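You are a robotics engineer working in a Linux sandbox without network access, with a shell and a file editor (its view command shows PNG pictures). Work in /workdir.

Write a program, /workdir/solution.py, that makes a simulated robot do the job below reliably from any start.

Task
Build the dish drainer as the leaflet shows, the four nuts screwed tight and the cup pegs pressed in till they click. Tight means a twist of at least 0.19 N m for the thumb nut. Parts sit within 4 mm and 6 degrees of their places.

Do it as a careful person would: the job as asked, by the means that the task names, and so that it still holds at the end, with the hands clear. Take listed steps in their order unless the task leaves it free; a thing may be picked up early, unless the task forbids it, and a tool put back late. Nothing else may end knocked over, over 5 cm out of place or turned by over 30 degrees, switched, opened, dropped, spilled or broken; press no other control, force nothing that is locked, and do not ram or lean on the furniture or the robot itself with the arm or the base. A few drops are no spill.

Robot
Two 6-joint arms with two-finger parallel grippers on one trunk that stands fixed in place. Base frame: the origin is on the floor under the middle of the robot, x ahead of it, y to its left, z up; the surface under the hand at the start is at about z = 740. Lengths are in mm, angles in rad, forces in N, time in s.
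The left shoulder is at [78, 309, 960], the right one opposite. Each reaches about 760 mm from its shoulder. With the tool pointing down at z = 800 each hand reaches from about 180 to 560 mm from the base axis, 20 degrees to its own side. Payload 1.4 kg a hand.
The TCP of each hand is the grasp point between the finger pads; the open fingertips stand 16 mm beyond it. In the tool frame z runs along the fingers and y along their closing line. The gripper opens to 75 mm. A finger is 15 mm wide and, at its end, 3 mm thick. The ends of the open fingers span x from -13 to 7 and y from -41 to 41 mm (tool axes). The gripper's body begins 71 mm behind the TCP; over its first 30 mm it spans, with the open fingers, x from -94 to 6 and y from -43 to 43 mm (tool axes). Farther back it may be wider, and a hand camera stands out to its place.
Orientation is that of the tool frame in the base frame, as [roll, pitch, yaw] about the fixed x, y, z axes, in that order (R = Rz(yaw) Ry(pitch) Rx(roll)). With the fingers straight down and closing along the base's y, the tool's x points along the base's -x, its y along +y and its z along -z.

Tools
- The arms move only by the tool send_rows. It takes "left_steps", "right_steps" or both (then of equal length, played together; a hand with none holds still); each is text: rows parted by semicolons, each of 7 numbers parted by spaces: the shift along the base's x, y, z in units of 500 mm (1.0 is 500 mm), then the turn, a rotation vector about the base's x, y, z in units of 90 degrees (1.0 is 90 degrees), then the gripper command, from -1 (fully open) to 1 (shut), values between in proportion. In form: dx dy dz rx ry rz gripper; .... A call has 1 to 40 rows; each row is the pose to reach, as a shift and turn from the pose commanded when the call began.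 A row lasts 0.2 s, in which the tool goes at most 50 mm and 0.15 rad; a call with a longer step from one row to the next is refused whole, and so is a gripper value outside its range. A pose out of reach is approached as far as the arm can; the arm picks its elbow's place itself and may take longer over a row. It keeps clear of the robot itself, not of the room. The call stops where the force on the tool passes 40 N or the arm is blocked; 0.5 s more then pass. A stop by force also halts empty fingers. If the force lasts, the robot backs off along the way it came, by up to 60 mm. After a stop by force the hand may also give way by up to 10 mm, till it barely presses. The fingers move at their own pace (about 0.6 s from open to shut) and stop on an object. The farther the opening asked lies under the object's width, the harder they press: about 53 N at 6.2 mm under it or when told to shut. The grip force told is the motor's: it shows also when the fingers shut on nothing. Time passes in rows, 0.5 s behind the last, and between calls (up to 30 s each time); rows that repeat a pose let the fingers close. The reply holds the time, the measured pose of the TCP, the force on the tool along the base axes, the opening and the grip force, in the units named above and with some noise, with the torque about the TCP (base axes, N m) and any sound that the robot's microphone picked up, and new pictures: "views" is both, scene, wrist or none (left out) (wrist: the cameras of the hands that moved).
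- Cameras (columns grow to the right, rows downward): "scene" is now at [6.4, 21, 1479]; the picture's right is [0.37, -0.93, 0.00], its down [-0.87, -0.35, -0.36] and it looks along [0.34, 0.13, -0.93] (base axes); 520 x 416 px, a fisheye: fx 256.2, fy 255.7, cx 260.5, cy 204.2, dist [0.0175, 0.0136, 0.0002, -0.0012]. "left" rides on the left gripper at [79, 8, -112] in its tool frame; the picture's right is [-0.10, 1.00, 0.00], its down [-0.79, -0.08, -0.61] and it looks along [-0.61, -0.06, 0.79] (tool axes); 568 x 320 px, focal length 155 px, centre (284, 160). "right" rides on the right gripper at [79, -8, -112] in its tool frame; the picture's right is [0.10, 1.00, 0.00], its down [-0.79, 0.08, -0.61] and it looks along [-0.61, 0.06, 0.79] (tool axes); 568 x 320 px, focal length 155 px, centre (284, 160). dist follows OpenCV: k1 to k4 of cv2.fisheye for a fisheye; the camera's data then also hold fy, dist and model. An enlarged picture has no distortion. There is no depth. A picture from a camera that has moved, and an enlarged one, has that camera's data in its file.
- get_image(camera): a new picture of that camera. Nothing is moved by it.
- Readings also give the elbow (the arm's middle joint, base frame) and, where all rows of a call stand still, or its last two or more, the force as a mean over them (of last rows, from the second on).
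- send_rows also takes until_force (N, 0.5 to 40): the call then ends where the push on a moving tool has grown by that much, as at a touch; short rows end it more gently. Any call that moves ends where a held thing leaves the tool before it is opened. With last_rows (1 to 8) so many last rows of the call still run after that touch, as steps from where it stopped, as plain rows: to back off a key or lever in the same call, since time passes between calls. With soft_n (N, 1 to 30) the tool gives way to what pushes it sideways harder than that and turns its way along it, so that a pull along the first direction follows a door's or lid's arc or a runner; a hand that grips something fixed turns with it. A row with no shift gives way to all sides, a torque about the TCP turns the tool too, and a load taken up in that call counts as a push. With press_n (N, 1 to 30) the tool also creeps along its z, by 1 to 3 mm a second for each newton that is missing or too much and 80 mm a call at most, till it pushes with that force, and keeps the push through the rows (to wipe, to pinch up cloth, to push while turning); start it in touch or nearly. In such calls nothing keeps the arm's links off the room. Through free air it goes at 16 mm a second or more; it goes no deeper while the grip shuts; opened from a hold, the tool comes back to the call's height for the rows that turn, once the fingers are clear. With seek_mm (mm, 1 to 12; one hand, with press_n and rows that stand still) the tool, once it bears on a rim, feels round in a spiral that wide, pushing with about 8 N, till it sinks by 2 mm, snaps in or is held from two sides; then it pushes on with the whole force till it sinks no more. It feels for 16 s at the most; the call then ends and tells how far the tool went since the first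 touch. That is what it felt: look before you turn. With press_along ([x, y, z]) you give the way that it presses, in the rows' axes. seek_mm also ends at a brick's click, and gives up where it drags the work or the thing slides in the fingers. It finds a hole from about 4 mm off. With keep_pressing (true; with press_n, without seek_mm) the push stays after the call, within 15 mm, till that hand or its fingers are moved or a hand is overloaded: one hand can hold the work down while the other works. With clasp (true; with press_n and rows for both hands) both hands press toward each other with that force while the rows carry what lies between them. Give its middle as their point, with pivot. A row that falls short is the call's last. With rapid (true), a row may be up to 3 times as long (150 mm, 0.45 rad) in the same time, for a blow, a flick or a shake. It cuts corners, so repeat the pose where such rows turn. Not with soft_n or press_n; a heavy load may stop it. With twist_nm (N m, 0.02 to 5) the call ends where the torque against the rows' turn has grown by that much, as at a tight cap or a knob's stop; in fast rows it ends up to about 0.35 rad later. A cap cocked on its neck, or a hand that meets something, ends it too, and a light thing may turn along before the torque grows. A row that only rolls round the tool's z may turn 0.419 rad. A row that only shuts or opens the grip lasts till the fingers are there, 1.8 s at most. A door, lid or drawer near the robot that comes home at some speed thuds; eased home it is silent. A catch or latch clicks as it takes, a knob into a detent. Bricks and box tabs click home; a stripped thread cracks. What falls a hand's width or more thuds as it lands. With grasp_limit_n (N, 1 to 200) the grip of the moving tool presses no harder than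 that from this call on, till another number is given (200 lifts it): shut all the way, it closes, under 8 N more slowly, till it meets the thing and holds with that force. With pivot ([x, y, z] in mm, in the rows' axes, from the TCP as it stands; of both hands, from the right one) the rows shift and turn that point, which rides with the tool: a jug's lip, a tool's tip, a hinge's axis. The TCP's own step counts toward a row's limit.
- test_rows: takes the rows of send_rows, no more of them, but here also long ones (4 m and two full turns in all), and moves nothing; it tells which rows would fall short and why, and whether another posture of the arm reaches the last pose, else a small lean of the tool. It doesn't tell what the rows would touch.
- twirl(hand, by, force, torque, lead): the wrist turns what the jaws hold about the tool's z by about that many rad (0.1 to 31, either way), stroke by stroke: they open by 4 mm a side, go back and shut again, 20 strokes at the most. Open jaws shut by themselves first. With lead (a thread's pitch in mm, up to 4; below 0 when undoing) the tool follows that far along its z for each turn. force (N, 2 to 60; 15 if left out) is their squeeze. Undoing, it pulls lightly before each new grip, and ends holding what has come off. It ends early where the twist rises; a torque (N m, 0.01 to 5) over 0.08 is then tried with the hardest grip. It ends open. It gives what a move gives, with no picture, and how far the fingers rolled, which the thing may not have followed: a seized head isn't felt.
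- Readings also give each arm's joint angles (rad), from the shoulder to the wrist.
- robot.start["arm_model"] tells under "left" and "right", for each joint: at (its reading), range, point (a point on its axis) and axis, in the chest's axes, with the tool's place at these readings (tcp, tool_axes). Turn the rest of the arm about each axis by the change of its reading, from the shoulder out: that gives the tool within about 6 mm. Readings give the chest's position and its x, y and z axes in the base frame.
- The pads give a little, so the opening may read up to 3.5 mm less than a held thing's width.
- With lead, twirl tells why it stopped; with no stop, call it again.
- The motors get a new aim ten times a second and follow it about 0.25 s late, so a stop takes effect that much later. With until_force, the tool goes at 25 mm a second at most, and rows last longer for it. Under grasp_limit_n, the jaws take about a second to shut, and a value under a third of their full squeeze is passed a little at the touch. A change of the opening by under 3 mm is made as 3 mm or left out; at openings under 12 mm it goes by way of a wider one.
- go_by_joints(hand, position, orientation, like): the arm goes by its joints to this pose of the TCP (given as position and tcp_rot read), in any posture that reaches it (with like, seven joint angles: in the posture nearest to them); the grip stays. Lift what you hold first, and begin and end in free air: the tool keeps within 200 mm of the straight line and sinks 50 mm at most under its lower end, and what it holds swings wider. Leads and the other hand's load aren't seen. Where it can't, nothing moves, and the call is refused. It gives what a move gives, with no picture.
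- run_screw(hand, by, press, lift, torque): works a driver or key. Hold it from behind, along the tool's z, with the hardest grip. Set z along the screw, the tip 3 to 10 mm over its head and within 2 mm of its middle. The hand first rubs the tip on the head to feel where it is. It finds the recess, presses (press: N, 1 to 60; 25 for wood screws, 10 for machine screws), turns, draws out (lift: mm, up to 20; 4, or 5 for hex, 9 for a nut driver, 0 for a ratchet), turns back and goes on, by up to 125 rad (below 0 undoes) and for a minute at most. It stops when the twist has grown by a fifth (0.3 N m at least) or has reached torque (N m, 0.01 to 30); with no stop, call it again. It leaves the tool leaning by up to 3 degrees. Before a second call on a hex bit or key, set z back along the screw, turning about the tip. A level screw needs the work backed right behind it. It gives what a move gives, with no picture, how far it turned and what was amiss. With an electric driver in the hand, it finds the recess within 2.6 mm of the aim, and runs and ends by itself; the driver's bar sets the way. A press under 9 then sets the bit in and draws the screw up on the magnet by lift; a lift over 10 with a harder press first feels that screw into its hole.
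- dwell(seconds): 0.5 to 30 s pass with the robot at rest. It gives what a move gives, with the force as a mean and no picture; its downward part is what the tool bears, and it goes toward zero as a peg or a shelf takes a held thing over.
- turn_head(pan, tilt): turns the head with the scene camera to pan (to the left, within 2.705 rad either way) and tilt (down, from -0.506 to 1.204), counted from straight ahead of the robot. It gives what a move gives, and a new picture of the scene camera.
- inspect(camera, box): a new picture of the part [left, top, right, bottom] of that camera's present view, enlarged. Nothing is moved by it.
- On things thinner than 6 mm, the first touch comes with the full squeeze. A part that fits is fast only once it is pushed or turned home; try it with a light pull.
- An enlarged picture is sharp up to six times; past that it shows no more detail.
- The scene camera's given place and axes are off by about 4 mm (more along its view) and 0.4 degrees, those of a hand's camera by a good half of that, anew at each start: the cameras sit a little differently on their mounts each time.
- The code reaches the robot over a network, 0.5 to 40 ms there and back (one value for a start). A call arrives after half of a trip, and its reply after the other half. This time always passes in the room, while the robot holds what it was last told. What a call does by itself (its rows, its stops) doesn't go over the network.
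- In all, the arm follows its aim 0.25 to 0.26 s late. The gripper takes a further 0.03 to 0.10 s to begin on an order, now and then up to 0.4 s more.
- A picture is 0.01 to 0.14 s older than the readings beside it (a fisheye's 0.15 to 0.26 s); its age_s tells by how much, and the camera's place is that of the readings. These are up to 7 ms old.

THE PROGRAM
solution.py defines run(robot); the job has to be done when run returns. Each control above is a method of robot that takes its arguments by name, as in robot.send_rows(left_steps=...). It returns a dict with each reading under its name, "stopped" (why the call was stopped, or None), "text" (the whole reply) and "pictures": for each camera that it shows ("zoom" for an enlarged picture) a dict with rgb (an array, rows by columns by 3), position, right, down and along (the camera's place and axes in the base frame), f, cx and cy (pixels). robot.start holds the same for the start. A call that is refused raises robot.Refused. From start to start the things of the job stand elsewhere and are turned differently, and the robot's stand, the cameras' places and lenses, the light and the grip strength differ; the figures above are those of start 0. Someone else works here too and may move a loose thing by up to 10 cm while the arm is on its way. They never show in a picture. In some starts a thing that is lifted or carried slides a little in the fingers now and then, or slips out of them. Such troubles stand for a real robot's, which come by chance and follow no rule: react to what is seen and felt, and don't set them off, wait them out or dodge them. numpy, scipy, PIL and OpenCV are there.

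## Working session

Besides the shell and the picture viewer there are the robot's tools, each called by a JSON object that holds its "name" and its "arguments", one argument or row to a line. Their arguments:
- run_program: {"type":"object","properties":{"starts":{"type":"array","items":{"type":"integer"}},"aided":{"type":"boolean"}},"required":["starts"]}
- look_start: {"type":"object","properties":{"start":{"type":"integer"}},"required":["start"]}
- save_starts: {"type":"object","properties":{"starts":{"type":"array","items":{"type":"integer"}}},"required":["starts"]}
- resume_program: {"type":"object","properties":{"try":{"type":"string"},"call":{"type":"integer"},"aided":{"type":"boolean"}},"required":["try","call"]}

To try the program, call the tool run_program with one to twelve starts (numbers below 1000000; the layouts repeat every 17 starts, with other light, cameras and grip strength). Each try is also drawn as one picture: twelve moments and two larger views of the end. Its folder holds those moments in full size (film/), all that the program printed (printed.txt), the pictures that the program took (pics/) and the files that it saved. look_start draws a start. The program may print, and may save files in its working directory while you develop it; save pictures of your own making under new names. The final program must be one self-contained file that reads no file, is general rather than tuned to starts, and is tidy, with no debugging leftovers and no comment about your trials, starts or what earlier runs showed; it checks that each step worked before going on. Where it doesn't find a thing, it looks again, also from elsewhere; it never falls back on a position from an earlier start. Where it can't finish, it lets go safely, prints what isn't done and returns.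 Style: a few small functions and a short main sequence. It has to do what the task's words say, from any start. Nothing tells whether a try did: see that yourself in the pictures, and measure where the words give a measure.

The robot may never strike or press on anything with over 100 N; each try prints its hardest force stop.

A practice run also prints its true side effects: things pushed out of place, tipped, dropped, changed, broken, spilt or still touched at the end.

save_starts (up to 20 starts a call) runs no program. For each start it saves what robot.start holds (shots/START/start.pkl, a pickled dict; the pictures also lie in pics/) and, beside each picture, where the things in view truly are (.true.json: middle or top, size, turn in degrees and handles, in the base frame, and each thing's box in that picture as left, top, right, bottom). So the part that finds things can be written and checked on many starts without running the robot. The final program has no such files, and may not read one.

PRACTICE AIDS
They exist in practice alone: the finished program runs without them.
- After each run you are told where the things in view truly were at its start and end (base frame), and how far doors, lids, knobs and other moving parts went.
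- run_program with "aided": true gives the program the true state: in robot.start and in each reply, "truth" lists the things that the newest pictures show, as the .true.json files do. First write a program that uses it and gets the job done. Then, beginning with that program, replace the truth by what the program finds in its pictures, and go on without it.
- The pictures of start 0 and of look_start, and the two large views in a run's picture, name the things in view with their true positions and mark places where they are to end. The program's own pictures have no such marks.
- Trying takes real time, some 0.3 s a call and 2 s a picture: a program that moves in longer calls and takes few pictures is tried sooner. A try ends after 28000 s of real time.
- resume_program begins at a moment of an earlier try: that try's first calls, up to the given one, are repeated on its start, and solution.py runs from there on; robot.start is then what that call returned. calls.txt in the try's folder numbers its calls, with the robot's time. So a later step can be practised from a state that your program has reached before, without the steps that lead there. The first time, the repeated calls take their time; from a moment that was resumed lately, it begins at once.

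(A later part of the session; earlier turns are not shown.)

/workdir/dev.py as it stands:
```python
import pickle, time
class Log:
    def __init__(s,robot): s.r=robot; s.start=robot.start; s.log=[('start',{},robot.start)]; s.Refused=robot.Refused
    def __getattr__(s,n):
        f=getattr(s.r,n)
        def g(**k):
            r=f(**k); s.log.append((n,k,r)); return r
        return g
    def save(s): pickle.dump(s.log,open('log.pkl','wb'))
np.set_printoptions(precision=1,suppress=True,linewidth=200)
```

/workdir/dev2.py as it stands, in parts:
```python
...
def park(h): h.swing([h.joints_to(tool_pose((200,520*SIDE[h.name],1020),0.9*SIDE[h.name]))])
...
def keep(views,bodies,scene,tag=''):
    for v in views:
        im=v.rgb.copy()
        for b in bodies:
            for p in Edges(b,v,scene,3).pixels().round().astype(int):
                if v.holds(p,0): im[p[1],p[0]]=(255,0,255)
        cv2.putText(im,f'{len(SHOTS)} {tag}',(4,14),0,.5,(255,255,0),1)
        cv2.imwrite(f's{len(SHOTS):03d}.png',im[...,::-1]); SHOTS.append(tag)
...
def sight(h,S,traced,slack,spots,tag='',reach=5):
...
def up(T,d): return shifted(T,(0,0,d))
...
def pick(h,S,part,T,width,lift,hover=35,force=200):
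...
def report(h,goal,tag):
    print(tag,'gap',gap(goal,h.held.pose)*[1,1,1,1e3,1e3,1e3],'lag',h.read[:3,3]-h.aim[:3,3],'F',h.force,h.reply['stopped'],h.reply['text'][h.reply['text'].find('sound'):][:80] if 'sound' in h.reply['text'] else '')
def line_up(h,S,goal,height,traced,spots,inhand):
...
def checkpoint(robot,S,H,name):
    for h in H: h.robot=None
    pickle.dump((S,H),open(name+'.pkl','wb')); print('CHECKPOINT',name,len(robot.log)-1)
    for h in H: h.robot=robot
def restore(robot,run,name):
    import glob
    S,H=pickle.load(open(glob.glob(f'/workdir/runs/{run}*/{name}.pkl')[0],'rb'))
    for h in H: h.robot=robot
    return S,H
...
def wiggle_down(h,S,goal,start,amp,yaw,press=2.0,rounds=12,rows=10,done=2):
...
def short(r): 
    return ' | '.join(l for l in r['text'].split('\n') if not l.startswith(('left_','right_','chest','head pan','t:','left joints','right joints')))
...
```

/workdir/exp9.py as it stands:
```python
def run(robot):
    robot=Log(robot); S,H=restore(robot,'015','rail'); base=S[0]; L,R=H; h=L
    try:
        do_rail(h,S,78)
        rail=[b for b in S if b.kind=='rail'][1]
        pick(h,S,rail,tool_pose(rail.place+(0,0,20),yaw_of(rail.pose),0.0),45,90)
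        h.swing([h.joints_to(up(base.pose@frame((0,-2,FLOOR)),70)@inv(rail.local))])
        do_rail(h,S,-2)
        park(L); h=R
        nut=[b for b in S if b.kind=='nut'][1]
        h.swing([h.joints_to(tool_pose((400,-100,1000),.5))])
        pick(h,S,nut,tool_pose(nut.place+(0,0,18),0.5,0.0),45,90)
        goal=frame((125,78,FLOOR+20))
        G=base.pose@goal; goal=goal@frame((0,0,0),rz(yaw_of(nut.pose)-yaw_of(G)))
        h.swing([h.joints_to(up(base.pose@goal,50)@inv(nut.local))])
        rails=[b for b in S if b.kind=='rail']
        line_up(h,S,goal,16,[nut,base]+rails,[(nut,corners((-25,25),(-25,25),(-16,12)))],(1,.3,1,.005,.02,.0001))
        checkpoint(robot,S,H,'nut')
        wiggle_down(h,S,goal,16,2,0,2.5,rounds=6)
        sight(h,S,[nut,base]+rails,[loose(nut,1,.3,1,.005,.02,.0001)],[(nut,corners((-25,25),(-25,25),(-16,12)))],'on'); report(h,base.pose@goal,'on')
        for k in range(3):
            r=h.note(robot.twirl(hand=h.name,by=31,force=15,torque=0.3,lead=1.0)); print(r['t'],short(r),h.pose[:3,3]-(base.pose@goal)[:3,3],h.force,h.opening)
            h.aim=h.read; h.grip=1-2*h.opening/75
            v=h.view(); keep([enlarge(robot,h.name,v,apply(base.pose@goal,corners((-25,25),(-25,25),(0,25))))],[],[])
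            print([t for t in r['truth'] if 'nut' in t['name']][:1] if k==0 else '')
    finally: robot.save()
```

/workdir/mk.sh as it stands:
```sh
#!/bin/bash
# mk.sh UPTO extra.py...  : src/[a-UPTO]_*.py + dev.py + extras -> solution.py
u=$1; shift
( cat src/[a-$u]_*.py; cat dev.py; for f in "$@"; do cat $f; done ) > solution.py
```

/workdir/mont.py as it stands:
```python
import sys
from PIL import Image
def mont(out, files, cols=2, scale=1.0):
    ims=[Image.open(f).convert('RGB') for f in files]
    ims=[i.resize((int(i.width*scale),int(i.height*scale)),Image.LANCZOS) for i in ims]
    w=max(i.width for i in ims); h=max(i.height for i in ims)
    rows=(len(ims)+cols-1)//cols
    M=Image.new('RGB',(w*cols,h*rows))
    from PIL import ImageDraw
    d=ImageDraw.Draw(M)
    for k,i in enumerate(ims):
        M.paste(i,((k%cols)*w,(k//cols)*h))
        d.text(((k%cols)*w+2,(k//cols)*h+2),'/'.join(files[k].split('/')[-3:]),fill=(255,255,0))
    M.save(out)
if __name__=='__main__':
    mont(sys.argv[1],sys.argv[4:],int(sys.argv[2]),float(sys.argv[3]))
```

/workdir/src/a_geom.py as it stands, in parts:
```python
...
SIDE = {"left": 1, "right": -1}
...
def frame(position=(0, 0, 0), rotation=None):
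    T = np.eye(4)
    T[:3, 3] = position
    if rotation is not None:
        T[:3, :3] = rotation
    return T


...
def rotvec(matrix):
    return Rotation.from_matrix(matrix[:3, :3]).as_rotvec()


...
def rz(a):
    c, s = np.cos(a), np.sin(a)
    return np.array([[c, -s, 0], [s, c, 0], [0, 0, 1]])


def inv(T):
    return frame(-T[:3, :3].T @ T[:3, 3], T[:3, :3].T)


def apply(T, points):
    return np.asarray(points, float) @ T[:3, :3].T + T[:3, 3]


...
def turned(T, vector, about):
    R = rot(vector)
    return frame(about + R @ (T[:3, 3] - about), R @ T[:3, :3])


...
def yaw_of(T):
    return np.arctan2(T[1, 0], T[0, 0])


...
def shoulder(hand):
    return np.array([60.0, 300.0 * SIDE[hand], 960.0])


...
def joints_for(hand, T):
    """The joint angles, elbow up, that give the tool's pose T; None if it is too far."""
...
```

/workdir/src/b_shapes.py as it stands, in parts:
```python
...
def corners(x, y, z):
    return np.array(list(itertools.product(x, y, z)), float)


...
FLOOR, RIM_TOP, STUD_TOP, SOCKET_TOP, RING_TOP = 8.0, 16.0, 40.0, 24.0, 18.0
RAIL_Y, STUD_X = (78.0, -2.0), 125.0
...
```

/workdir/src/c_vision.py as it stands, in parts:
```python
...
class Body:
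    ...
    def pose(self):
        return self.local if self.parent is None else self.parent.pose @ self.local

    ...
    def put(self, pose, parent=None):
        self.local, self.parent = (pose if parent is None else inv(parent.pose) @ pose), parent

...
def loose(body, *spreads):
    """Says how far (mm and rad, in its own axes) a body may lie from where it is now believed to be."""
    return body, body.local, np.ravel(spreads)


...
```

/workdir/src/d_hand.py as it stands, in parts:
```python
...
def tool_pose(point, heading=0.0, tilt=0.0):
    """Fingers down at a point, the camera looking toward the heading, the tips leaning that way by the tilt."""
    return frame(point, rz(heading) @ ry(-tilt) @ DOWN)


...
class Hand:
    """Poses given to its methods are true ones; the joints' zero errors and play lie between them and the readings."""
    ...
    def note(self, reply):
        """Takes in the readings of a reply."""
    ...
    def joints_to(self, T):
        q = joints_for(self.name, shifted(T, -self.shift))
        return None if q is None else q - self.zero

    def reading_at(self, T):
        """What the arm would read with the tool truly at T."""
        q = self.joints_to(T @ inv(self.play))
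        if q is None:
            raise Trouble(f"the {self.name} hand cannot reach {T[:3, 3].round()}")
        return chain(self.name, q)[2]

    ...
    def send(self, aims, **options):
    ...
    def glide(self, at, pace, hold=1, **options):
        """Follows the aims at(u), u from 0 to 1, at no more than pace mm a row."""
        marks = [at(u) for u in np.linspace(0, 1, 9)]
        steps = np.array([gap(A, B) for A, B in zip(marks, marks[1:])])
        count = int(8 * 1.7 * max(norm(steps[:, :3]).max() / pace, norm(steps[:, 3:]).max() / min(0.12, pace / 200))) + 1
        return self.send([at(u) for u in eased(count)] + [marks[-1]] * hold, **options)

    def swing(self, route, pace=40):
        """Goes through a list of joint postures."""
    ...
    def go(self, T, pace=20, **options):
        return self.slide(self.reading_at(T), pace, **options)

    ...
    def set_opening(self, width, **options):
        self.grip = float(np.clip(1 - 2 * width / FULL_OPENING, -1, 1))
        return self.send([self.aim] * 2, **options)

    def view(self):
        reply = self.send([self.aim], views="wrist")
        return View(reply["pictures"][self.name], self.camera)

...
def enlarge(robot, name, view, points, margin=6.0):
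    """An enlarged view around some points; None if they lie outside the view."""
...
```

{"name": "resume_program", "arguments": {
  "try": "015_start9",
  "call": 89,
  "aided": true
}}

```text
start 9: the program crashed; ended at 269 s after 93 calls; force stops 0; side effects: none; picture: runs/016_start9/film.png
truly, at the start (base frame, mm): drainer base middle [364.0, 50.0, 761.0], turned -91.0 degrees; drainer rail middle [362.0, 249.0, 750.0], turned 5.0 degrees; drainer rail middle [362.0, 307.0, 750.0], turned 0.0 degrees; tall hoop middle [458.0, -193.0, 806.0], turned -2.0 degrees; tall hoop middle [416.0, -192.0, 806.0], turned -2.0 degrees; tall hoop middle [374.0, -191.0, 806.0], turned -2.0 degrees; low hoop middle [332.0, -189.0, 788.0], turned -2.0 degrees; low hoop middle [290.0, -188.0, 788.0], turned -2.0 degrees; low hoop middle [248.0, -187.0, 788.0], turned -2.0 degrees; cutlery pot middle [452.0, -372.0, 780.0], turned -141.0 degrees; pot divider middle [357.0, -316.0, 790.0], turned 48.0 degrees; thumb nut middle [260.0, 376.0, 747.0], turned -23.0 degrees; thumb nut middle [513.0, -74.0, 747.0], turned 123.0 degrees; thumb nut middle [181.0, -50.0, 747.0], turned 13.0 degrees; thumb nut middle [242.0, -363.0, 747.0], turned 21.0 degrees; cup peg middle [340.0, 385.0, 795.0], turned -77.0 degrees
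truly, at the end (base frame, mm): drainer base middle [364.0, 50.0, 761.0], turned -91.0 degrees; drainer rail middle [442.0, 49.0, 759.0], turned -91.0 degrees; drainer rail middle [362.0, 50.0, 759.0], turned -91.0 degrees; tall hoop middle [458.0, -193.0, 806.0], turned -2.0 degrees; tall hoop middle [416.0, -192.0, 806.0], turned -2.0 degrees; tall hoop middle [374.0, -191.0, 806.0], turned -2.0 degrees; low hoop middle [332.0, -189.0, 788.0], turned -2.0 degrees; low hoop middle [290.0, -188.0, 788.0], turned -2.0 degrees; low hoop middle [248.0, -187.0, 788.0], turned -2.0 degrees; cutlery pot middle [452.0, -372.0, 780.0], turned -141.0 degrees; pot divider middle [357.0, -316.0, 790.0], turned 48.0 degrees; thumb nut middle [260.0, 376.0, 747.0], turned -23.0 degrees; thumb nut middle [513.0, -74.0, 747.0], turned 123.0 degrees; thumb nut middle [181.0, -50.0, 747.0], turned 13.0 degrees; thumb nut middle [242.0, -363.0, 747.0], turned 21.0 degrees; cup peg middle [340.0, 385.0, 795.0], turned -77.0 degrees
lined 3 gap [-0.2 -0.4 -0.8 -0.4  2.7  1.6] lag [ 0.3 -0.4 -1.8] F [-0.4  0.8 -2.7] None 
down 22 gap [ 0.4  0.1 22.9  1.5  1.6 -0.4] lag [ 0.  -0.4  0.9] F [-0.2 -0.6  1.6] None 
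wiggle 3 0.015 2.5 [18.2 14.7] [-9.6  7.7  0.8]
down 0 gap [-0.1 -0.2  1.4  1.5  1.4 -2.4] lag [-0.3  0.   1.4] F [-1.6  1.   4.8] None 
down -3 gap [-0.1 -0.4  0.8  1.6  5.5 -2.6] lag [-0.5  0.1  3.8] F [-1.6  0.8  4.3] None 
pre rail {'rail': 0.77} wrist:[ -0.   -0.8  -3.   13.2 -10.   -2.3] rail:[-0.   3.2 -0.  -0.   0.1  7.2]
pre rail {'rail': 0.99} wrist:[-0.9  0.1 -0.6 -1.7 -6.9 -0.1] rail:[-3.4 -0.2 -0.  -0.  -0.  -3.4]
grip 23.4 52.3 [-0.5 -0.8 -0.1] [ 0.2 -0.1  0.5  0.   0.   0. ]
lined 4 gap [-0.2 -0.1 -0.9  1.6  0.5  0.1] lag [-0.8 -0.  -2.6] F [ 1.2  0.5 -2.1] None 
down 22 gap [ 0.2  0.2 30.8  2.6 -1.4  2.2] lag [ 0.  -0.1  8.8] F [-1.8  1.7 17.4] None 
wiggle 3 0.015 2.5 [29.7 28.  27.7 24.8 21.2 17.4 14.5] [-3.1  3.6  0.2]
down 0 gap [-1.1 -0.4  2.9 -0.2  8.5 -2.2] lag [-0.5  1.   2.8] F [-0.3  0.   3.6] None 
down -3 gap [-1.1 -0.4  0.7 -0.2  8.5 -2.2] lag [-0.4  1.   3.6] F [ 1.  -3.2  7.1] None 
Traceback (most recent call last):
  File "solution.py", line 830, in run
    pick(h,S,nut,tool_pose(nut.place+(0,0,18),0.5,0.0),45,90)
    ~~~~^^^^^^^^^^^^^^^^^^^^^^^^^^^^^^^^^^^^^^^^^^^^^^^^^^^^^
  File "solution.py", line 753, in pick
    h.swing([h.joints_to(up(T,lift))]); h.set_opening(width); h.go(up(T,hover))
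    ~~~~~~~^^^^^^^^^^^^^^^^^^^^^^^^^^^
  File "solution.py", line 610, in swing
    reply = self.glide(lambda u: chain(self.name, start + u * (goal - start))[2], pace, hold=0)
  File "solution.py", line 600, in glide
    marks = [at(u) for u in np.linspace(0, 1, 9)]
             ~~^^^
  File "solution.py", line 610, in <lambda>
    reply = self.glide(lambda u: chain(self.name, start + u * (goal - start))[2], pace, hold=0)
                                                               ~~~~~^~~~~~~
TypeError: unsupported operand type(s) for -: 'NoneType' and 'float'
```

```bash
cd /workdir && python - <<'E'
s=open('exp9.py').read()
s=s.replace("park(L); h=R","park(L); h=R; checkpoint(robot,S,H,'rails')").replace("=='nut'][1]","=='nut'][3]").replace("(400,-100,1000),.5","(300,-300,1000),.0").replace("(0,0,18),0.5","(0,0,18),0.0")
open('exp9.py','w').write(s)
E
./mk.sh d dev2.py exp9.py
```

```text
(no output)
```

{"name": "resume_program", "arguments": {
  "try": "015_start9",
  "call": 89,
  "aided": true
}}

```text
start 9: the program crashed; ended at 289 s after 104 calls; force stops 1, the hardest at 48 N; side effects: drainer nut is still touched; drainer hoop is still touched; picture: runs/017_start9/film.png
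truly, at the start (base frame, mm): drainer base middle [364.0, 50.0, 761.0], turned -91.0 degrees; drainer rail middle [362.0, 249.0, 750.0], turned 5.0 degrees; drainer rail middle [362.0, 307.0, 750.0], turned 0.0 degrees; tall hoop middle [458.0, -193.0, 806.0], turned -2.0 degrees; tall hoop middle [416.0, -192.0, 806.0], turned -2.0 degrees; tall hoop middle [374.0, -191.0, 806.0], turned -2.0 degrees; low hoop middle [332.0, -189.0, 788.0], turned -2.0 degrees; low hoop middle [290.0, -188.0, 788.0], turned -2.0 degrees; low hoop middle [248.0, -187.0, 788.0], turned -2.0 degrees; cutlery pot middle [452.0, -372.0, 780.0], turned -141.0 degrees; pot divider middle [357.0, -316.0, 790.0], turned 48.0 degrees; thumb nut middle [260.0, 376.0, 747.0], turned -23.0 degrees; thumb nut middle [513.0, -74.0, 747.0], turned 123.0 degrees; thumb nut middle [181.0, -50.0, 747.0], turned 13.0 degrees; thumb nut middle [242.0, -363.0, 747.0], turned 21.0 degrees; cup peg middle [340.0, 385.0, 795.0], turned -77.0 degrees
truly, at the end (base frame, mm): drainer base middle [349.0, 115.0, 761.0], turned -83.0 degrees; drainer rail middle [427.0, 123.0, 759.0], turned -84.0 degrees; drainer rail middle [365.0, 121.0, 761.0], turned -83.0 degrees; tall hoop middle [471.0, -77.0, 806.0], turned 7.0 degrees; tall hoop middle [429.0, -82.0, 806.0], turned 7.0 degrees; tall hoop middle [387.0, -87.0, 806.0], turned 7.0 degrees; low hoop middle [345.0, -92.0, 788.0], turned 7.0 degrees; low hoop middle [304.0, -97.0, 788.0], turned 7.0 degrees; low hoop middle [262.0, -102.0, 788.0], turned 7.0 degrees; cutlery pot middle [452.0, -372.0, 780.0], turned -141.0 degrees; pot divider middle [357.0, -316.0, 790.0], turned 48.0 degrees; thumb nut middle [260.0, 376.0, 747.0], turned -23.0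 degrees; thumb nut middle [513.0, -74.0, 747.0], turned 123.0 degrees; thumb nut middle [181.0, -50.0, 747.0], turned 13.0 degrees; thumb nut middle [413.0, -135.0, 854.0], turned 24.0 degrees; cup peg middle [340.0, 385.0, 795.0], turned -77.0 degrees
.9 12.4 -8.7 -2.2] rail:[-0.   3.  -0.  -0.   0.1  5.9]
pre rail {'rail': 0.77} wrist:[-0.  -0.  -0.8  1.3 -0.4 -0.1] rail:[ 0.   0.2 -0.   0.   0.   1. ]
grip 23.7 53.2 [0.3 0.1 0.4] [-0.8  0.9 -0.2  0.  -0.  -0. ]
line {'rail': 0.64, 'base': 0.98} wrist:[ 0.6  0.4 -0.8 -4.7  1.6  3.1] rail:[ 0.   0.3 -0.3 -1.7 -4.6 -4.1] base:[ 0.1 -0.  -0.   0.   0.   0.1]
line {'rail': 0.64, 'base': 0.87} wrist:[ 0.5  0.2 -0.3 -1.4  0.2  0.4] rail:[ 0.   0.2  0.  -0.9  3.9 -0.8] base:[ 0.1 -0.  -0.   0.   0.  -0. ]
line {'rail': 0.64, 'base': 0.96} wrist:[ 0.4  0.2 -0.1  0.4 -3.4  0. ] rail:[ 0.   0.1  0.  -0.5  3.6  0.4] base:[ 0. -0. -0.  0.  0. -0.]
lined 2 gap [-0.   0.1  0.1 -4.3  0.5 -1.3] lag [ 0.7 -0.3 -1. ] F [ 1.8 -0.1 -0.6] None 
down 22 gap [ 0.1 -0.8 31.3 -5.3  0.5 -2.3] lag [-0.8  0.   9.3] F [-1.5  0.  17.4] None 
wiggle 3 0.015 2.5 [32.4 32.7 33.  33.  32.7 32.6 32.6 33. ] [-0.5  0.7  3.1]
CHECKPOINT rails 80
pre nut {'nut': 0.53} wrist:[ 0.3  0.2  0.2 -3.9  3.6  0.9] nut:[ 0.7 -1.1  0.  -0.   0.   0. ]
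pre nut {'nut': 0.49} wrist:[ 0.1 -0.  -0.7  0.9  2.7  0.1] nut:[ 0.2  0.  -0.   0.   0.   0. ]
grip 24.6 52.6 [-0.4  0.1  0.2] [-0.5  0.1  0.  -0.   0.   0. ]
Traceback (most recent call last):
  File "solution.py", line 835, in run
    line_up(h,S,goal,16,[nut,base]+rails,[(nut,corners((-25,25),(-25,25),(-16,12)))],(1,.3,1,.005,.02,.0001))
    ~~~~~~~^^^^^^^^^^^^^^^^^^^^^^^^^^^^^^^^^^^^^^^^^^^^^^^^^^^^^^^^^^^^^^^^^^^^^^^^^^^^^^^^^^^^^^^^^^^^^^^^^^
  File "solution.py", line 767, in line_up
    h.settle(T@inv(part.local),T[:3,3])
    ~~~~~~~~^^^^^^^^^^^^^^^^^^^^^^^^^^^
  File "solution.py", line 631, in settle
    self.send([shifted(self.aim, 0.8 * miss)])
    ~~~~~~~~~^^^^^^^^^^^^^^^^^^^^^^^^^^^^^^^^^
  File "solution.py", line 591, in send
    reply = self.note(self.robot.send_rows(**{self.name + "_steps": text}, **options))
                      ~~~~~~~~~~~~~~~~~~~~^^^^^^^^^^^^^^^^^^^^^^^^^^^^^^^^^^^^^^^^^^^
  File "solution.py", line 685, in g
    r=f(**k); s.log.append((n,k,r)); return r
Refused: row 1 steps farther than a row can; nothing moved
```

```bash
cd /workdir
tail -3 runs/016_start9/calls.txt; cat > exp9.py <<'E'
def run(robot):
    robot=Log(robot); S,H=restore(robot,'015','rail'); base=S[0]; L,R=H; h=R
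    for x in H: x.play=np.eye(4); x.note(robot.start); x.aim=x.read; x.held=None
    rails=[b for b in S if b.kind=='rail']
    for r,y in zip(rails,RAIL_Y): r.put(base.pose@frame((0,y,FLOOR)),base)
    try:
        nut=[b for b in S if b.kind=='nut'][3]
        h.swing([h.joints_to(tool_pose((260,-360,1000),0))])
        pick(h,S,nut,tool_pose(nut.place+(0,0,18),0.0,0.0),45,90)
        goal=frame((125,78,FLOOR+20))
        G=base.pose@goal; goal=goal@frame((0,0,0),rz(yaw_of(nut.pose)-yaw_of(G)-0.3))
        T=base.pose@goal@inv(nut.local)
        h.swing([h.joints_to(tool_pose((260,-360,960),0)),h.joints_to(tool_pose((400,-90,930),0)),h.joints_to(up(T,60))])
        line_up(h,S,goal,16,[nut,base]+rails,[(nut,corners((-25,25),(-25,25),(-16,12)))],(1,.3,1,.005,.02,.0001))
        checkpoint(robot,S,H,'nut')
        wiggle_down(h,S,goal,16,2,0,2.5,rounds=6)
        sight(h,S,[nut,base]+rails,[loose(nut,1,.3,1,.005,.02,.0001)],[(nut,corners((-25,25),(-25,25),(-16,12)))],'on'); report(h,base.pose@goal,'on')
        for k in range(3):
            r=h.note(robot.twirl(hand=h.name,by=31,force=15,torque=0.3,lead=1.0)); print(r['t'],short(r),h.pose[:3,3]-(base.pose@goal)[:3,3],h.force,h.opening)
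            h.aim=h.read; h.grip=1-2*h.opening/75
            v=h.view(); keep([enlarge(robot,h.name,v,apply(base.pose@goal,corners((-25,25),(-25,25),(0,25))))],[],[])
            print([(t['centre'],t['foot_top_z'],t['yaw']) for t in h.reply['truth'] if 'nut' in t['name'] and t['centre'][2]>760])
    finally: robot.save()
E
./mk.sh d dev2.py exp9.py
```

```text
180 260.0 s send_rows
181 267.8 s send_rows
182 268.9 s send_rows
```

{"name": "resume_program", "arguments": {
  "try": "016_start9",
  "call": 182,
  "aided": true
}}

```text
start 9: the program ran to its end; ended at 424 s after 56 calls; force stops 0; side effects: none; picture: runs/018_start9/film.png
truly, at the start (base frame, mm): drainer base middle [364.0, 50.0, 761.0], turned -91.0 degrees; drainer rail middle [362.0, 249.0, 750.0], turned 5.0 degrees; drainer rail middle [362.0, 307.0, 750.0], turned 0.0 degrees; tall hoop middle [458.0, -193.0, 806.0], turned -2.0 degrees; tall hoop middle [416.0, -192.0, 806.0], turned -2.0 degrees; tall hoop middle [374.0, -191.0, 806.0], turned -2.0 degrees; low hoop middle [332.0, -189.0, 788.0], turned -2.0 degrees; low hoop middle [290.0, -188.0, 788.0], turned -2.0 degrees; low hoop middle [248.0, -187.0, 788.0], turned -2.0 degrees; cutlery pot middle [452.0, -372.0, 780.0], turned -141.0 degrees; pot divider middle [357.0, -316.0, 790.0], turned 48.0 degrees; thumb nut middle [260.0, 376.0, 747.0], turned -23.0 degrees; thumb nut middle [513.0, -74.0, 747.0], turned 123.0 degrees; thumb nut middle [181.0, -50.0, 747.0], turned 13.0 degrees; thumb nut middle [242.0, -363.0, 747.0], turned 21.0 degrees; cup peg middle [340.0, 385.0, 795.0], turned -77.0 degrees
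truly, at the end (base frame, mm): drainer base middle [368.0, 49.0, 761.0], turned -90.0 degrees; drainer rail middle [445.0, 49.0, 759.0], turned -90.0 degrees; drainer rail middle [365.0, 49.0, 759.0], turned -90.0 degrees; tall hoop middle [381.0, -186.0, 806.0], turned 6.0 degrees; tall hoop middle [341.0, -190.0, 806.0], turned 6.0 degrees; tall hoop middle [299.0, -194.0, 806.0], turned 6.0 degrees; low hoop middle [257.0, -198.0, 788.0], turned 6.0 degrees; low hoop middle [216.0, -202.0, 788.0], turned 6.0 degrees; low hoop middle [174.0, -206.0, 788.0], turned 6.0 degrees; cutlery pot middle [452.0, -372.0, 780.0], turned -141.0 degrees; pot divider middle [357.0, -316.0, 790.0], turned 48.0 degrees; thumb nut middle [260.0, 376.0, 747.0], turned -23.0 degrees; thumb nut middle [513.0, -74.0, 747.0], turned 123.0 degrees; thumb nut middle [181.0, -50.0, 747.0], turned 13.0 degrees; thumb nut middle [446.0, -76.0, 782.0], turned -43.0 degrees; cup peg middle [340.0, 385.0, 795.0], turned -77.0 degrees
pre nut {'nut': 0.49} wrist:[ 0.2  0.2 -0.3 -3.8  5.3  0.6] nut:[ 0.6 -1.  -0.  -0.   0.  -0. ]
pre nut {'nut': 0.44} wrist:[ 0.1 -0.1 -0.3 -0.7  2.9 -0.4] nut:[ 0.5  0.1 -0.  -0.   0.  -0. ]
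grip 24.3 52.5 [ 0.6  0.3 -1.3] [-1.  -0.5  0.2 -0.   0.  -0. ]
line {'nut': 0.47, 'base': 0.57, 'rail': 0.99} wrist:[ 1.4 -2.7  0.6 -1.6 -9.4 -2.2] nut:[ 0.7 -0.1  0.5  0.1  1.1  0. ] base:[-0.2  0.2  0.  -0.  -0.   2.1]
line {'nut': 0.53, 'base': 0.65, 'rail': 0.99} wrist:[  1.3  -1.2  -0.4  -5.5 -10.6  -1.4] nut:[ 0.1 -0.1  0.2  0.1  0.1  0. ] base:[-0.1  0.2 -0.  -0.  -0.   1.2]
line {'nut': 0.61, 'base': 0.72, 'rail': 0.95} wrist:[ 0.6 -0.3 -0.2 -1.6 -4.   0.2] nut:[-0.1 -0.2  0.1  0.3 -0.3 -0. ] base:[-0.   0.1 -0.  -0.  -0.   0.5]
lined 2 gap [-0.3 -0.1 -0.1  0.5 -8.4 -1.9] lag [ 2.5 -1.3  0.1] F [ 0.9 -0.1  0.4] None 
CHECKPOINT nut 39
wiggle 2 0 2.5 [13.6 10.3  7.4  7.3  6.7  6.9] [8.4 4.1 4.6]
on {'nut': 0.65, 'base': 0.83, 'rail': 0.98} wrist:[ 0.6 -0.6 -0.6 -1.1 -1.5  3.3] nut:[-0.  -0.1  0.1  0.2 -0.3  0. ]
on gap [ -0.8   0.3   7.3   1.7 -15.8  -7.4] lag [ 2.3 -0.8  2.5] F [4.6 2.2 5.1] None 
365.3 fingers rolled: 0.925 | strokes: 4 | stopped: the arm has no room for the strokes [ 2.5 -2.5 25. ] [0.  2.4 0.5] 25.0
[([445.0, -76.0, 782.0], [775.0, 789.0], -50.0)]
390.4 fingers rolled: 0.052 | strokes: 3 | stopped: the arm has no room for the strokes [ 3.3 -7.1 24.8] [-1.1  2.3 -0.6] 24.6
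[([446.0, -76.0, 782.0], [775.0, 789.0], -49.0)]
423.3 fingers rolled: 0.035 | strokes: 2 | stopped: the grip shut on nothing [  0.6 -17.   23.6] [ 0.8  0.8 -0.4] 0.0
[([446.0, -76.0, 782.0], [775.0, 789.0], -43.0)]
```

```bash
cd /workdir && cat > exp10.py <<'E'
def run(robot):
    robot=Log(robot); S,H=restore(robot,'018','nut'); base=S[0]; L,R=H; h=R
    rails=[b for b in S if b.kind=='rail']; nut=h.held
    goal=frame((125,78,FLOOR+20))
    def truth():
        r=h.send([h.aim],views='wrist'); return [(t['centre'],t['foot_top_z'],t['yaw']) for t in r['truth'] if 'nut' in t['name'] and t['centre'][2]>760]
    def tq(): return np.array(h.reply[h.name+'_torque'])*100
    try:
        wiggle_down(h,S,goal,16,2,0,2.5,rounds=4)
        T0=h.pose; c=(base.pose@goal)[:3,3]; print(truth(),T0[:3,3]-c)
        head=np.arctan2(-T0[1,0],-T0[0,0]); z=T0[2,3]
        def at(a,dz=0): return tool_pose((c[0],c[1],z+dz),a)
        def turn(a0,a1,dz0,dz1,pace=24,**o): return h.glide(lambda u:h.reading_at(at(a0+(a1-a0)*u,dz0+(dz1-dz0)*u)),pace,**o)
        h.set_opening(34); turn(head,2.2,0,0); h.held=None
        for k in range(22):
            h.set_opening(0,grasp_limit_n=25); h.send([h.aim]*2); z0=h.pose[2,3]; w=h.opening
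            r=turn(2.2,-.3,-1,-1.5,twist_nm=0.25)
            lag=rotvec(h.read@inv(h.aim))[2]
            print(k,'w',w,h.opening,'pos',h.pose[:3,3]-c,'lag %.3f'%lag,tq(),h.force,short(r)[:150] if r['stopped'] else '',end=' ')
            a=np.arctan2(-h.pose[1,0],-h.pose[0,0]); z=min(z,h.pose[2,3]+.5)
            h.set_opening(34); print(truth())
            if r['stopped']: n=locals().get('n',0)+1
            if locals().get('n',0)>=3: break
            turn(a,2.2,0,0)
        v=h.view(); keep([enlarge(robot,h.name,v,apply(base.pose@goal,corners((-25,25),(-25,25),(0,25))))],[],[])
    finally: robot.save()
E
./mk.sh d dev2.py exp10.py; python mont.py v/m.png 3 1 runs/018_start9/s00{1,3,5,9}.png runs/018_start9/s01{1,2}.png
```

```text
(no output)
```

{"name": "resume_program", "arguments": {
  "try": "018_start9",
  "call": 221,
  "aided": true
}}

```text
start 9: the program ran to its end; ended at 660 s after 116 calls; force stops 0; side effects: none; picture: runs/019_start9/film.png
truly, at the start (base frame, mm): drainer base middle [364.0, 50.0, 761.0], turned -91.0 degrees; drainer rail middle [362.0, 249.0, 750.0], turned 5.0 degrees; drainer rail middle [362.0, 307.0, 750.0], turned 0.0 degrees; tall hoop middle [458.0, -193.0, 806.0], turned -2.0 degrees; tall hoop middle [416.0, -192.0, 806.0], turned -2.0 degrees; tall hoop middle [374.0, -191.0, 806.0], turned -2.0 degrees; low hoop middle [332.0, -189.0, 788.0], turned -2.0 degrees; low hoop middle [290.0, -188.0, 788.0], turned -2.0 degrees; low hoop middle [248.0, -187.0, 788.0], turned -2.0 degrees; cutlery pot middle [452.0, -372.0, 780.0], turned -141.0 degrees; pot divider middle [357.0, -316.0, 790.0], turned 48.0 degrees; thumb nut middle [260.0, 376.0, 747.0], turned -23.0 degrees;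 thumb nut middle [513.0, -74.0, 747.0], turned 123.0 degrees; thumb nut middle [181.0, -50.0, 747.0], turned 13.0 degrees; thumb nut middle [242.0, -363.0, 747.0], turned 21.0 degrees; cup peg middle [340.0, 385.0, 795.0], turned -77.0 degrees
truly, at the end (base frame, mm): drainer base middle [364.0, 49.0, 761.0], turned -91.0 degrees; drainer rail middle [442.0, 47.0, 759.0], turned -91.0 degrees; drainer rail middle [362.0, 49.0, 759.0], turned -91.0 degrees; tall hoop middle [458.0, -193.0, 806.0], turned -2.0 degrees; tall hoop middle [416.0, -192.0, 806.0], turned -2.0 degrees; tall hoop middle [374.0, -191.0, 806.0], turned -2.0 degrees; low hoop middle [332.0, -189.0, 788.0], turned -2.0 degrees; low hoop middle [290.0, -188.0, 788.0], turned -2.0 degrees; low hoop middle [248.0, -187.0, 788.0], turned -2.0 degrees; thumb nut middle [260.0, 376.0, 747.0], turned -23.0 degrees; thumb nut middle [513.0, -74.0, 747.0], turned 123.0 degrees; thumb nut middle [181.0, -50.0, 747.0], turned 13.0 degrees; thumb nut middle [439.0, -78.0, 776.0], turned -11.0 degrees; cup peg middle [340.0, 385.0, 795.0], turned -77.0 degrees; cup peg middle [394.0, 398.0, 795.0], turned -77.0 degrees; cup peg middle [447.0, 411.0, 795.0], turned -77.0 degrees
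440.0, -77.0, 782.0], [775.0, 789.0], -141.0)]
1 w 25.0 25.0 pos [-1.7 -1.1 23.4] lag 0.010 [-14.  12.   1.] [8.3 3.8 0.8]  [([440.0, -77.0, 781.0], [774.0, 788.0], 78.0)]
2 w 24.6 24.6 pos [-2.  -1.7 22.9] lag 0.007 [ 4. -5.  2.] [2.3 1.5 1.3]  [([440.0, -77.0, 781.0], [774.0, 788.0], -63.0)]
3 w 25.0 24.6 pos [-2.6 -1.6 23.1] lag 0.006 [-12.   4.   6.] [3.9 2.2 2.3]  [([440.0, -77.0, 780.0], [773.0, 787.0], 152.0)]
4 w 25.0 25.0 pos [-2.6 -1.7 22.8] lag 0.014 [-4.  4.  8.] [4.5 2.6 1.2]  [([439.0, -77.0, 780.0], [773.0, 787.0], 10.0)]
5 w 25.0 25.0 pos [-2.7 -1.5 22.4] lag 0.008 [16. -3.  5.] [-1.4 -0.8  0.6]  [([439.0, -77.0, 780.0], [773.0, 787.0], -132.0)]
6 w 24.6 24.6 pos [-2.3 -2.1 21.9] lag 0.014 [15. -7.  5.] [2.7 1.4 0.2]  [([439.0, -77.0, 779.0], [772.0, 786.0], 87.0)]
7 w 25.0 24.6 pos [-2.7 -1.8 21.3] lag 0.006 [-6.  9.  6.] [4.8 3.  0.2]  [([439.0, -77.0, 779.0], [772.0, 786.0], -58.0)]
8 w 25.0 25.0 pos [-3.2 -1.7 21. ] lag 0.011 [-7.  1.  8.] [-1.5  0.5  0.1]  [([439.0, -77.0, 778.0], [771.0, 785.0], 160.0)]
9 w 25.0 25.0 pos [-3.2 -2.1 20.8] lag 0.018 [34. -7.  1.] [-2.6 -1.   1.5]  [([439.0, -78.0, 778.0], [771.0, 785.0], 19.0)]
10 w 24.6 24.6 pos [-2.9 -2.  20.2] lag 0.011 [ 0. -1.  2.] [0.4 1.3 0. ]  [([439.0, -77.0, 778.0], [771.0, 785.0], -122.0)]
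11 w 25.0 25.0 pos [-2.7 -1.7 19.8] lag 0.011 [-2.  8.  7.] [4.3 2.5 1. ]  [([439.0, -77.0, 777.0], [770.0, 784.0], 94.0)]
12 w 25.0 25.0 pos [-2.4 -2.3 19.4] lag 0.007 [-19.   2.   8.] [6.3 1.4 0.6]  [([439.0, -78.0, 777.0], [770.0, 784.0], -48.0)]
13 w 25.0 25.0 pos [-2.4 -1.5 19.2] lag 0.013 [21. -1. -1.] [-5.6 -2.4 -0.3]  [([439.0, -77.0, 776.0], [769.0, 783.0], 171.0)]
14 w 24.6 24.6 pos [-2.4 -2.  19.4] lag 0.009 [-6. -4.  8.] [4.3 2.4 1.6]  [([439.0, -77.0, 776.0], [769.0, 783.0], 29.0)]
15 w 25.0 25.0 pos [ 1.2 -2.6 20.1] lag 0.000 [ -3. -14.  -3.] [4.4 3.8 0.6] stopped in row 14 (right hand): the torque grew by the amount asked; the commanded pose is now the measured one [([439.0, -78.0, 776.0], [769.0, 783.0], -11.0)]
16 w 24.6 24.6 pos [ 1.   0.3 19.1] lag 0.000 [ 0. -2. -4.] [3.6 1.4 0.9] stopped in row 4 (right hand): the torque grew by the amount asked; the commanded pose is now the measured one [([439.0, -78.0, 776.0], [769.0, 783.0], -11.0)]
17 w 24.6 24.6 pos [ 1.1 -0.3 20.2] lag 0.000 [-1. -4. -3.] [-0.5 -0.8 -0.3] stopped in row 4 (right hand): the torque grew by the amount asked; the commanded pose is now the measured one [([439.0, -78.0, 776.0], [769.0, 783.0], -11.0)]
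```

View /workdir/v/m.png

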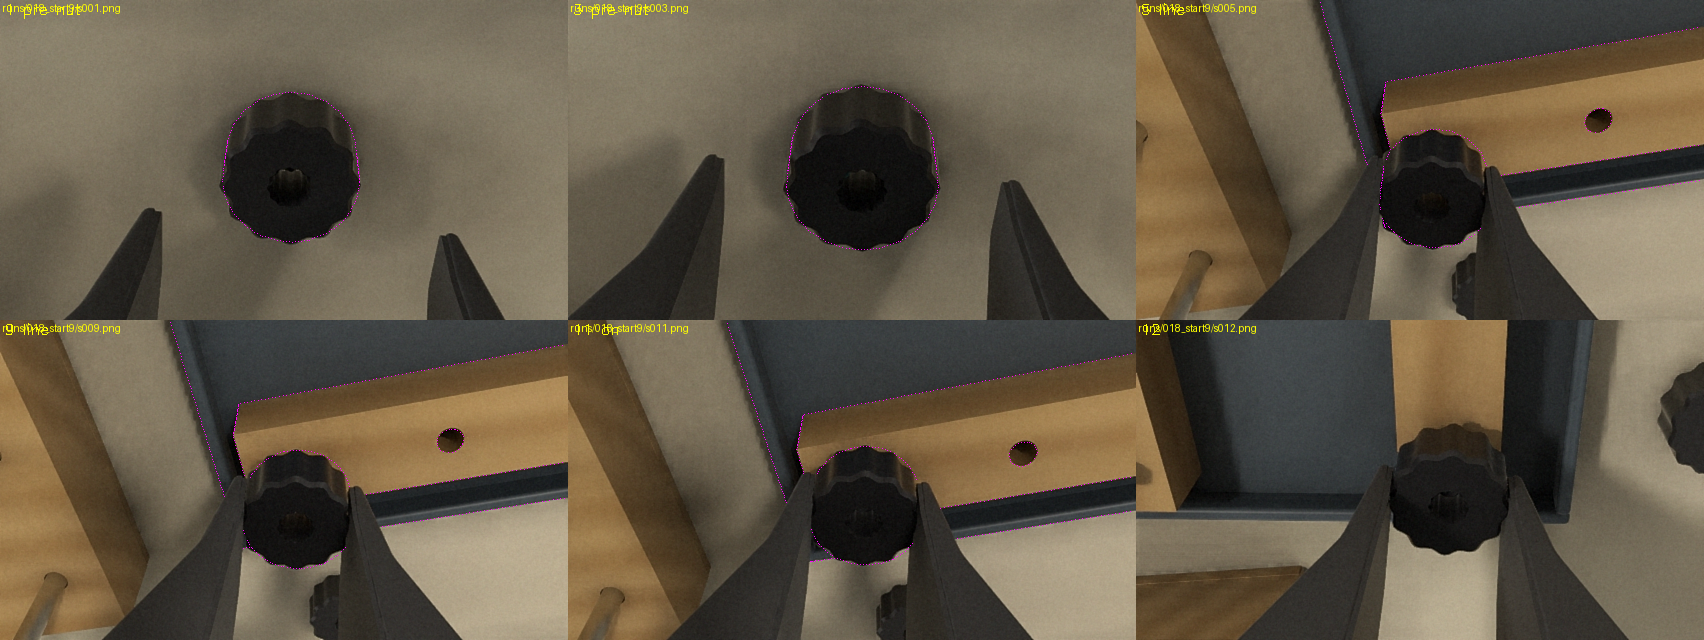

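```bash
cd /workdir
tail -8 runs/019_start9/calls.txt; cat > exp11.py <<'E'
def run(robot):
    robot=Log(robot); S,H=restore(robot,'018','nut'); base=S[0]; L,R=H; h=R; h.held=None
    h.note(robot.start); h.aim=h.read; h.grip=1-2*h.opening/75
    def truth():
        r=h.send([h.aim],views='wrist'); return [(t['centre'][:2],t['yaw']) for t in r['truth'] if ('nut' in t['name'] and t['centre'][2]>760) or 'base' in t['name']]
    def tq(): return np.array(h.reply[h.name+'_torque'])*100
    c=np.array([439.3,-77.7,h.pose[2,3]]); a=np.arctan2(-h.pose[1,0],-h.pose[0,0]); print(a,h.pose[:3,3])
    h.go(tool_pose(c,1.5)); h.set_opening(0,grasp_limit_n=40); h.send([h.aim]*2); A=h.aim; R0=h.read
    for d in (0,-.02,-.04,-.06,-.08,-.1,-.12,-.14,-.16,-.12,-.06,0,.02,.04,.06,.08,.1,.12,.14,.16,.2,.25):
        r=h.send([turned(A,(0,0,d),A[:3,3])]*3); t=tq()
        print(d,'%.3f'%rotvec(h.read@inv(R0))[2],t,h.force,truth(),short(r))
E
./mk.sh d dev2.py exp11.py
```

```text
330 652.5 s send_rows
331 654.1 s send_rows
332 655.0 s send_rows
333 656.9 s send_rows
334 658.0 s send_rows
335 658.8 s send_rows
336 659.5 s send_rows
337 659.5 s inspect
```

{"name": "resume_program", "arguments": {
  "try": "019_start9",
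  "call": 336,
  "aided": true
}}

```text
start 9: the program ran to its end; ended at 706 s after 47 calls; force stops 0; side effects: drainer nut is still touched; picture: runs/020_start9/film.png
truly, at the start (base frame, mm): drainer base middle [364.0, 50.0, 761.0], turned -91.0 degrees; drainer rail middle [362.0, 249.0, 750.0], turned 5.0 degrees; drainer rail middle [362.0, 307.0, 750.0], turned 0.0 degrees; tall hoop middle [458.0, -193.0, 806.0], turned -2.0 degrees; tall hoop middle [416.0, -192.0, 806.0], turned -2.0 degrees; tall hoop middle [374.0, -191.0, 806.0], turned -2.0 degrees; low hoop middle [332.0, -189.0, 788.0], turned -2.0 degrees; low hoop middle [290.0, -188.0, 788.0], turned -2.0 degrees; low hoop middle [248.0, -187.0, 788.0], turned -2.0 degrees; cutlery pot middle [452.0, -372.0, 780.0], turned -141.0 degrees; pot divider middle [357.0, -316.0, 790.0], turned 48.0 degrees; thumb nut middle [260.0, 376.0, 747.0], turned -23.0 degrees; thumb nut middle [513.0, -74.0, 747.0], turned 123.0 degrees; thumb nut middle [181.0, -50.0, 747.0], turned 13.0 degrees; thumb nut middle [242.0, -363.0, 747.0], turned 21.0 degrees; cup peg middle [340.0, 385.0, 795.0], turned -77.0 degrees
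truly, at the end (base frame, mm): drainer base middle [363.0, 49.0, 761.0], turned -92.0 degrees; drainer rail middle [441.0, 47.0, 759.0], turned -92.0 degrees; drainer rail middle [362.0, 49.0, 759.0], turned -92.0 degrees; tall hoop middle [458.0, -193.0, 806.0], turned -2.0 degrees; tall hoop middle [416.0, -192.0, 806.0], turned -2.0 degrees; tall hoop middle [374.0, -191.0, 806.0], turned -2.0 degrees; low hoop middle [332.0, -189.0, 788.0], turned -2.0 degrees; low hoop middle [290.0, -188.0, 788.0], turned -2.0 degrees; low hoop middle [248.0, -187.0, 788.0], turned -2.0 degrees; thumb nut middle [260.0, 376.0, 747.0], turned -23.0 degrees; thumb nut middle [513.0, -74.0, 747.0], turned 123.0 degrees; thumb nut middle [181.0, -50.0, 747.0], turned 13.0 degrees; thumb nut middle [438.0, -78.0, 776.0], turned -6.0 degrees; cup peg middle [340.0, 385.0, 795.0], turned -77.0 degrees; cup peg middle [394.0, 398.0, 795.0], turned -77.0 degrees; cup peg middle [447.0, 411.0, 795.0], turned -77.0 degrees
2.164440249603621 [441.9 -75.8 788.2]
0 0.000 [-3.  0. -2.] [-1.3 -0.4  0.1] [([363.0, 49.0], -91.0), ([438.0, -78.0], -12.0)] 
-0.02 -0.004 [-3. 23. 15.] [4.  2.3 0.8] [([363.0, 49.0], -91.0), ([438.0, -78.0], -12.0)] 
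-0.04 -0.011 [-4. 39. 21.] [ 0.6 -0.5  0.9] [([363.0, 49.0], -91.0), ([438.0, -78.0], -12.0)] 
-0.06 -0.027 [ 2.  1. 32.] [-4.4 -3.1 -0.4] [([363.0, 49.0], -92.0), ([438.0, -78.0], -13.0)] 
-0.08 -0.049 [-4. 45. 28.] [2.5 2.2 3.6] [([363.0, 49.0], -92.0), ([438.0, -78.0], -14.0)] 
-0.1 -0.062 [-8. 15. 36.] [-3.  -2.   0.4] [([363.0, 49.0], -92.0), ([438.0, -78.0], -15.0)] 
-0.12 -0.086 [ 6. 29. 33.] [-3.7 -2.8  0.9] [([363.0, 49.0], -92.0), ([438.0, -78.0], -16.0)] 
-0.14 -0.100 [ 4. 10. 34.] [-5.5 -4.   0.6] [([363.0, 49.0], -92.0), ([438.0, -78.0], -17.0)] 
-0.16 -0.121 [-10.  -6.  39.] [-4.3 -2.7  0.8] [([363.0, 49.0], -92.0), ([438.0, -78.0], -17.0)] 
-0.12 -0.119 [  4. -11.  11.] [-3.7 -3.1  1.4] [([363.0, 49.0], -92.0), ([438.0, -78.0], -18.0)] 
-0.06 -0.098 [  1. -16. -32.] [-3.2 -0.3  1.8] [([363.0, 49.0], -92.0), ([438.0, -78.0], -17.0)] 
0 -0.044 [  8.   6. -33.] [3.9 2.4 1.3] [([363.0, 49.0], -92.0), ([438.0, -78.0], -15.0)] 
0.02 -0.020 [  3.  16. -29.] [4.2 3.4 2.6] [([363.0, 49.0], -92.0), ([438.0, -78.0], -14.0)] 
0.04 0.006 [ 12.  17. -27.] [5.4 2.7 2.5] [([363.0, 49.0], -92.0), ([438.0, -78.0], -13.0)] 
0.06 0.024 [ 19.   1. -27.] [4.9 2.5 1.8] [([363.0, 49.0], -92.0), ([438.0, -78.0], -12.0)] 
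0.08 0.050 [ 12.   5. -23.] [-3.1 -1.9 -0.1] [([363.0, 49.0], -92.0), ([438.0, -78.0], -12.0)] 
0.1 0.071 [  9.  16. -23.] [-2.5 -2.7  0.5] [([363.0, 49.0], -92.0), ([438.0, -78.0], -11.0)] 
0.12 0.086 [  9.  20. -24.] [4.5 2.1 1.4] [([363.0, 49.0], -92.0), ([438.0, -78.0], -11.0)] 
0.14 0.107 [  8.  23. -28.] [3.3 3.3 2.2] [([363.0, 49.0], -92.0), ([438.0, -78.0], -11.0)] 
0.16 0.125 [  6.  18. -32.] [4.3 2.9 0. ] [([363.0, 49.0], -92.0), ([438.0, -78.0], -10.0)] 
0.2 0.167 [ 12.  13. -25.] [4.  2.  0.6] [([363.0, 49.0], -92.0), ([438.0, -78.0], -8.0)] 
0.25 0.221 [ 12.   6. -20.] [4.2 1.9 0.8] [([363.0, 49.0], -92.0), ([438.0, -78.0], -6.0)]
```

```bash
cd /workdir
cat > exp12.py <<'E'
def run(robot):
    robot=Log(robot)
    H=[Hand(robot,n) for n in SIDE]
    for h in H:
        s=SIDE[h.name]
        h.swing([h.joints_to(tool_pose(shoulder(h.name)+(50,s*220,70),1.35*s))])
    robot.turn_head(pan=0.0,tilt=1.0)
    for top in (70,190):
        for left in (15,135,255,375):
            robot.inspect(camera='scene',box=[left,top,left+130,top+130])
    robot.save()
E
./mk.sh d dev2.py exp12.py; python -c "
from lib import *
print(joints_for('left',tool_pose(shoulder('left')+(50,220,70),1.35)))"
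```

```text
[-1.35  0.01  1.62  1.52  1.57  0.  ]
```

{"name": "run_program", "arguments": {
  "starts": [14],
  "aided": true
}}

```text
start 14: the program ran to its end; ended at 10 s after 11 calls; force stops 0; side effects: none; picture: runs/021_start14/film.png
truly, at the start (base frame, mm): drainer base middle [575.0, -52.0, 761.0], turned -88.0 degrees; drainer rail middle [504.0, 158.0, 750.0], turned 2.0 degrees; drainer rail middle [543.0, 215.0, 750.0], turned 4.0 degrees; tall hoop middle [581.0, -304.0, 806.0], turned -3.0 degrees; tall hoop middle [539.0, -302.0, 806.0], turned -3.0 degrees; tall hoop middle [497.0, -300.0, 806.0], turned -3.0 degrees; low hoop middle [455.0, -299.0, 788.0], turned -3.0 degrees; low hoop middle [413.0, -297.0, 788.0], turned -3.0 degrees; low hoop middle [371.0, -295.0, 788.0], turned -3.0 degrees; cutlery pot middle [681.0, -292.0, 780.0], turned 131.0 degrees; pot divider middle [771.0, -394.0, 790.0], turned -58.0 degrees; thumb nut middle [733.0, 93.0, 747.0], turned 83.0 degrees; thumb nut middle [419.0, 30.0, 747.0], turned -83.0 degrees; thumb nut middle [408.0, 86.0, 747.0], turned 119.0 degrees; thumb nut middle [362.0, -4.0, 747.0], turned -81.0 degrees; cup peg middle [391.0, 292.0, 795.0], turned -73.0 degrees
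truly, at the end (base frame, mm): drainer base middle [575.0, -52.0, 761.0], turned -88.0 degrees; drainer rail middle [504.0, 158.0, 750.0], turned 2.0 degrees; drainer rail middle [543.0, 215.0, 750.0], turned 4.0 degrees; tall hoop middle [581.0, -304.0, 806.0], turned -3.0 degrees; tall hoop middle [539.0, -302.0, 806.0], turned -3.0 degrees; tall hoop middle [497.0, -300.0, 806.0], turned -3.0 degrees; low hoop middle [455.0, -299.0, 788.0], turned -3.0 degrees; low hoop middle [413.0, -297.0, 788.0], turned -3.0 degrees; low hoop middle [371.0, -295.0, 788.0], turned -3.0 degrees; cutlery pot middle [681.0, -292.0, 780.0], turned 131.0 degrees; pot divider middle [771.0, -394.0, 790.0], turned -58.0 degrees; thumb nut middle [419.0, 30.0, 747.0], turned -83.0 degrees; thumb nut middle [408.0, 86.0, 747.0], turned 119.0 degrees; thumb nut middle [362.0, -4.0, 747.0], turned -81.0 degrees; cup peg middle [391.0, 292.0, 795.0], turned -73.0 degrees; cup peg middle [443.0, 308.0, 795.0], turned -73.0 degrees
```

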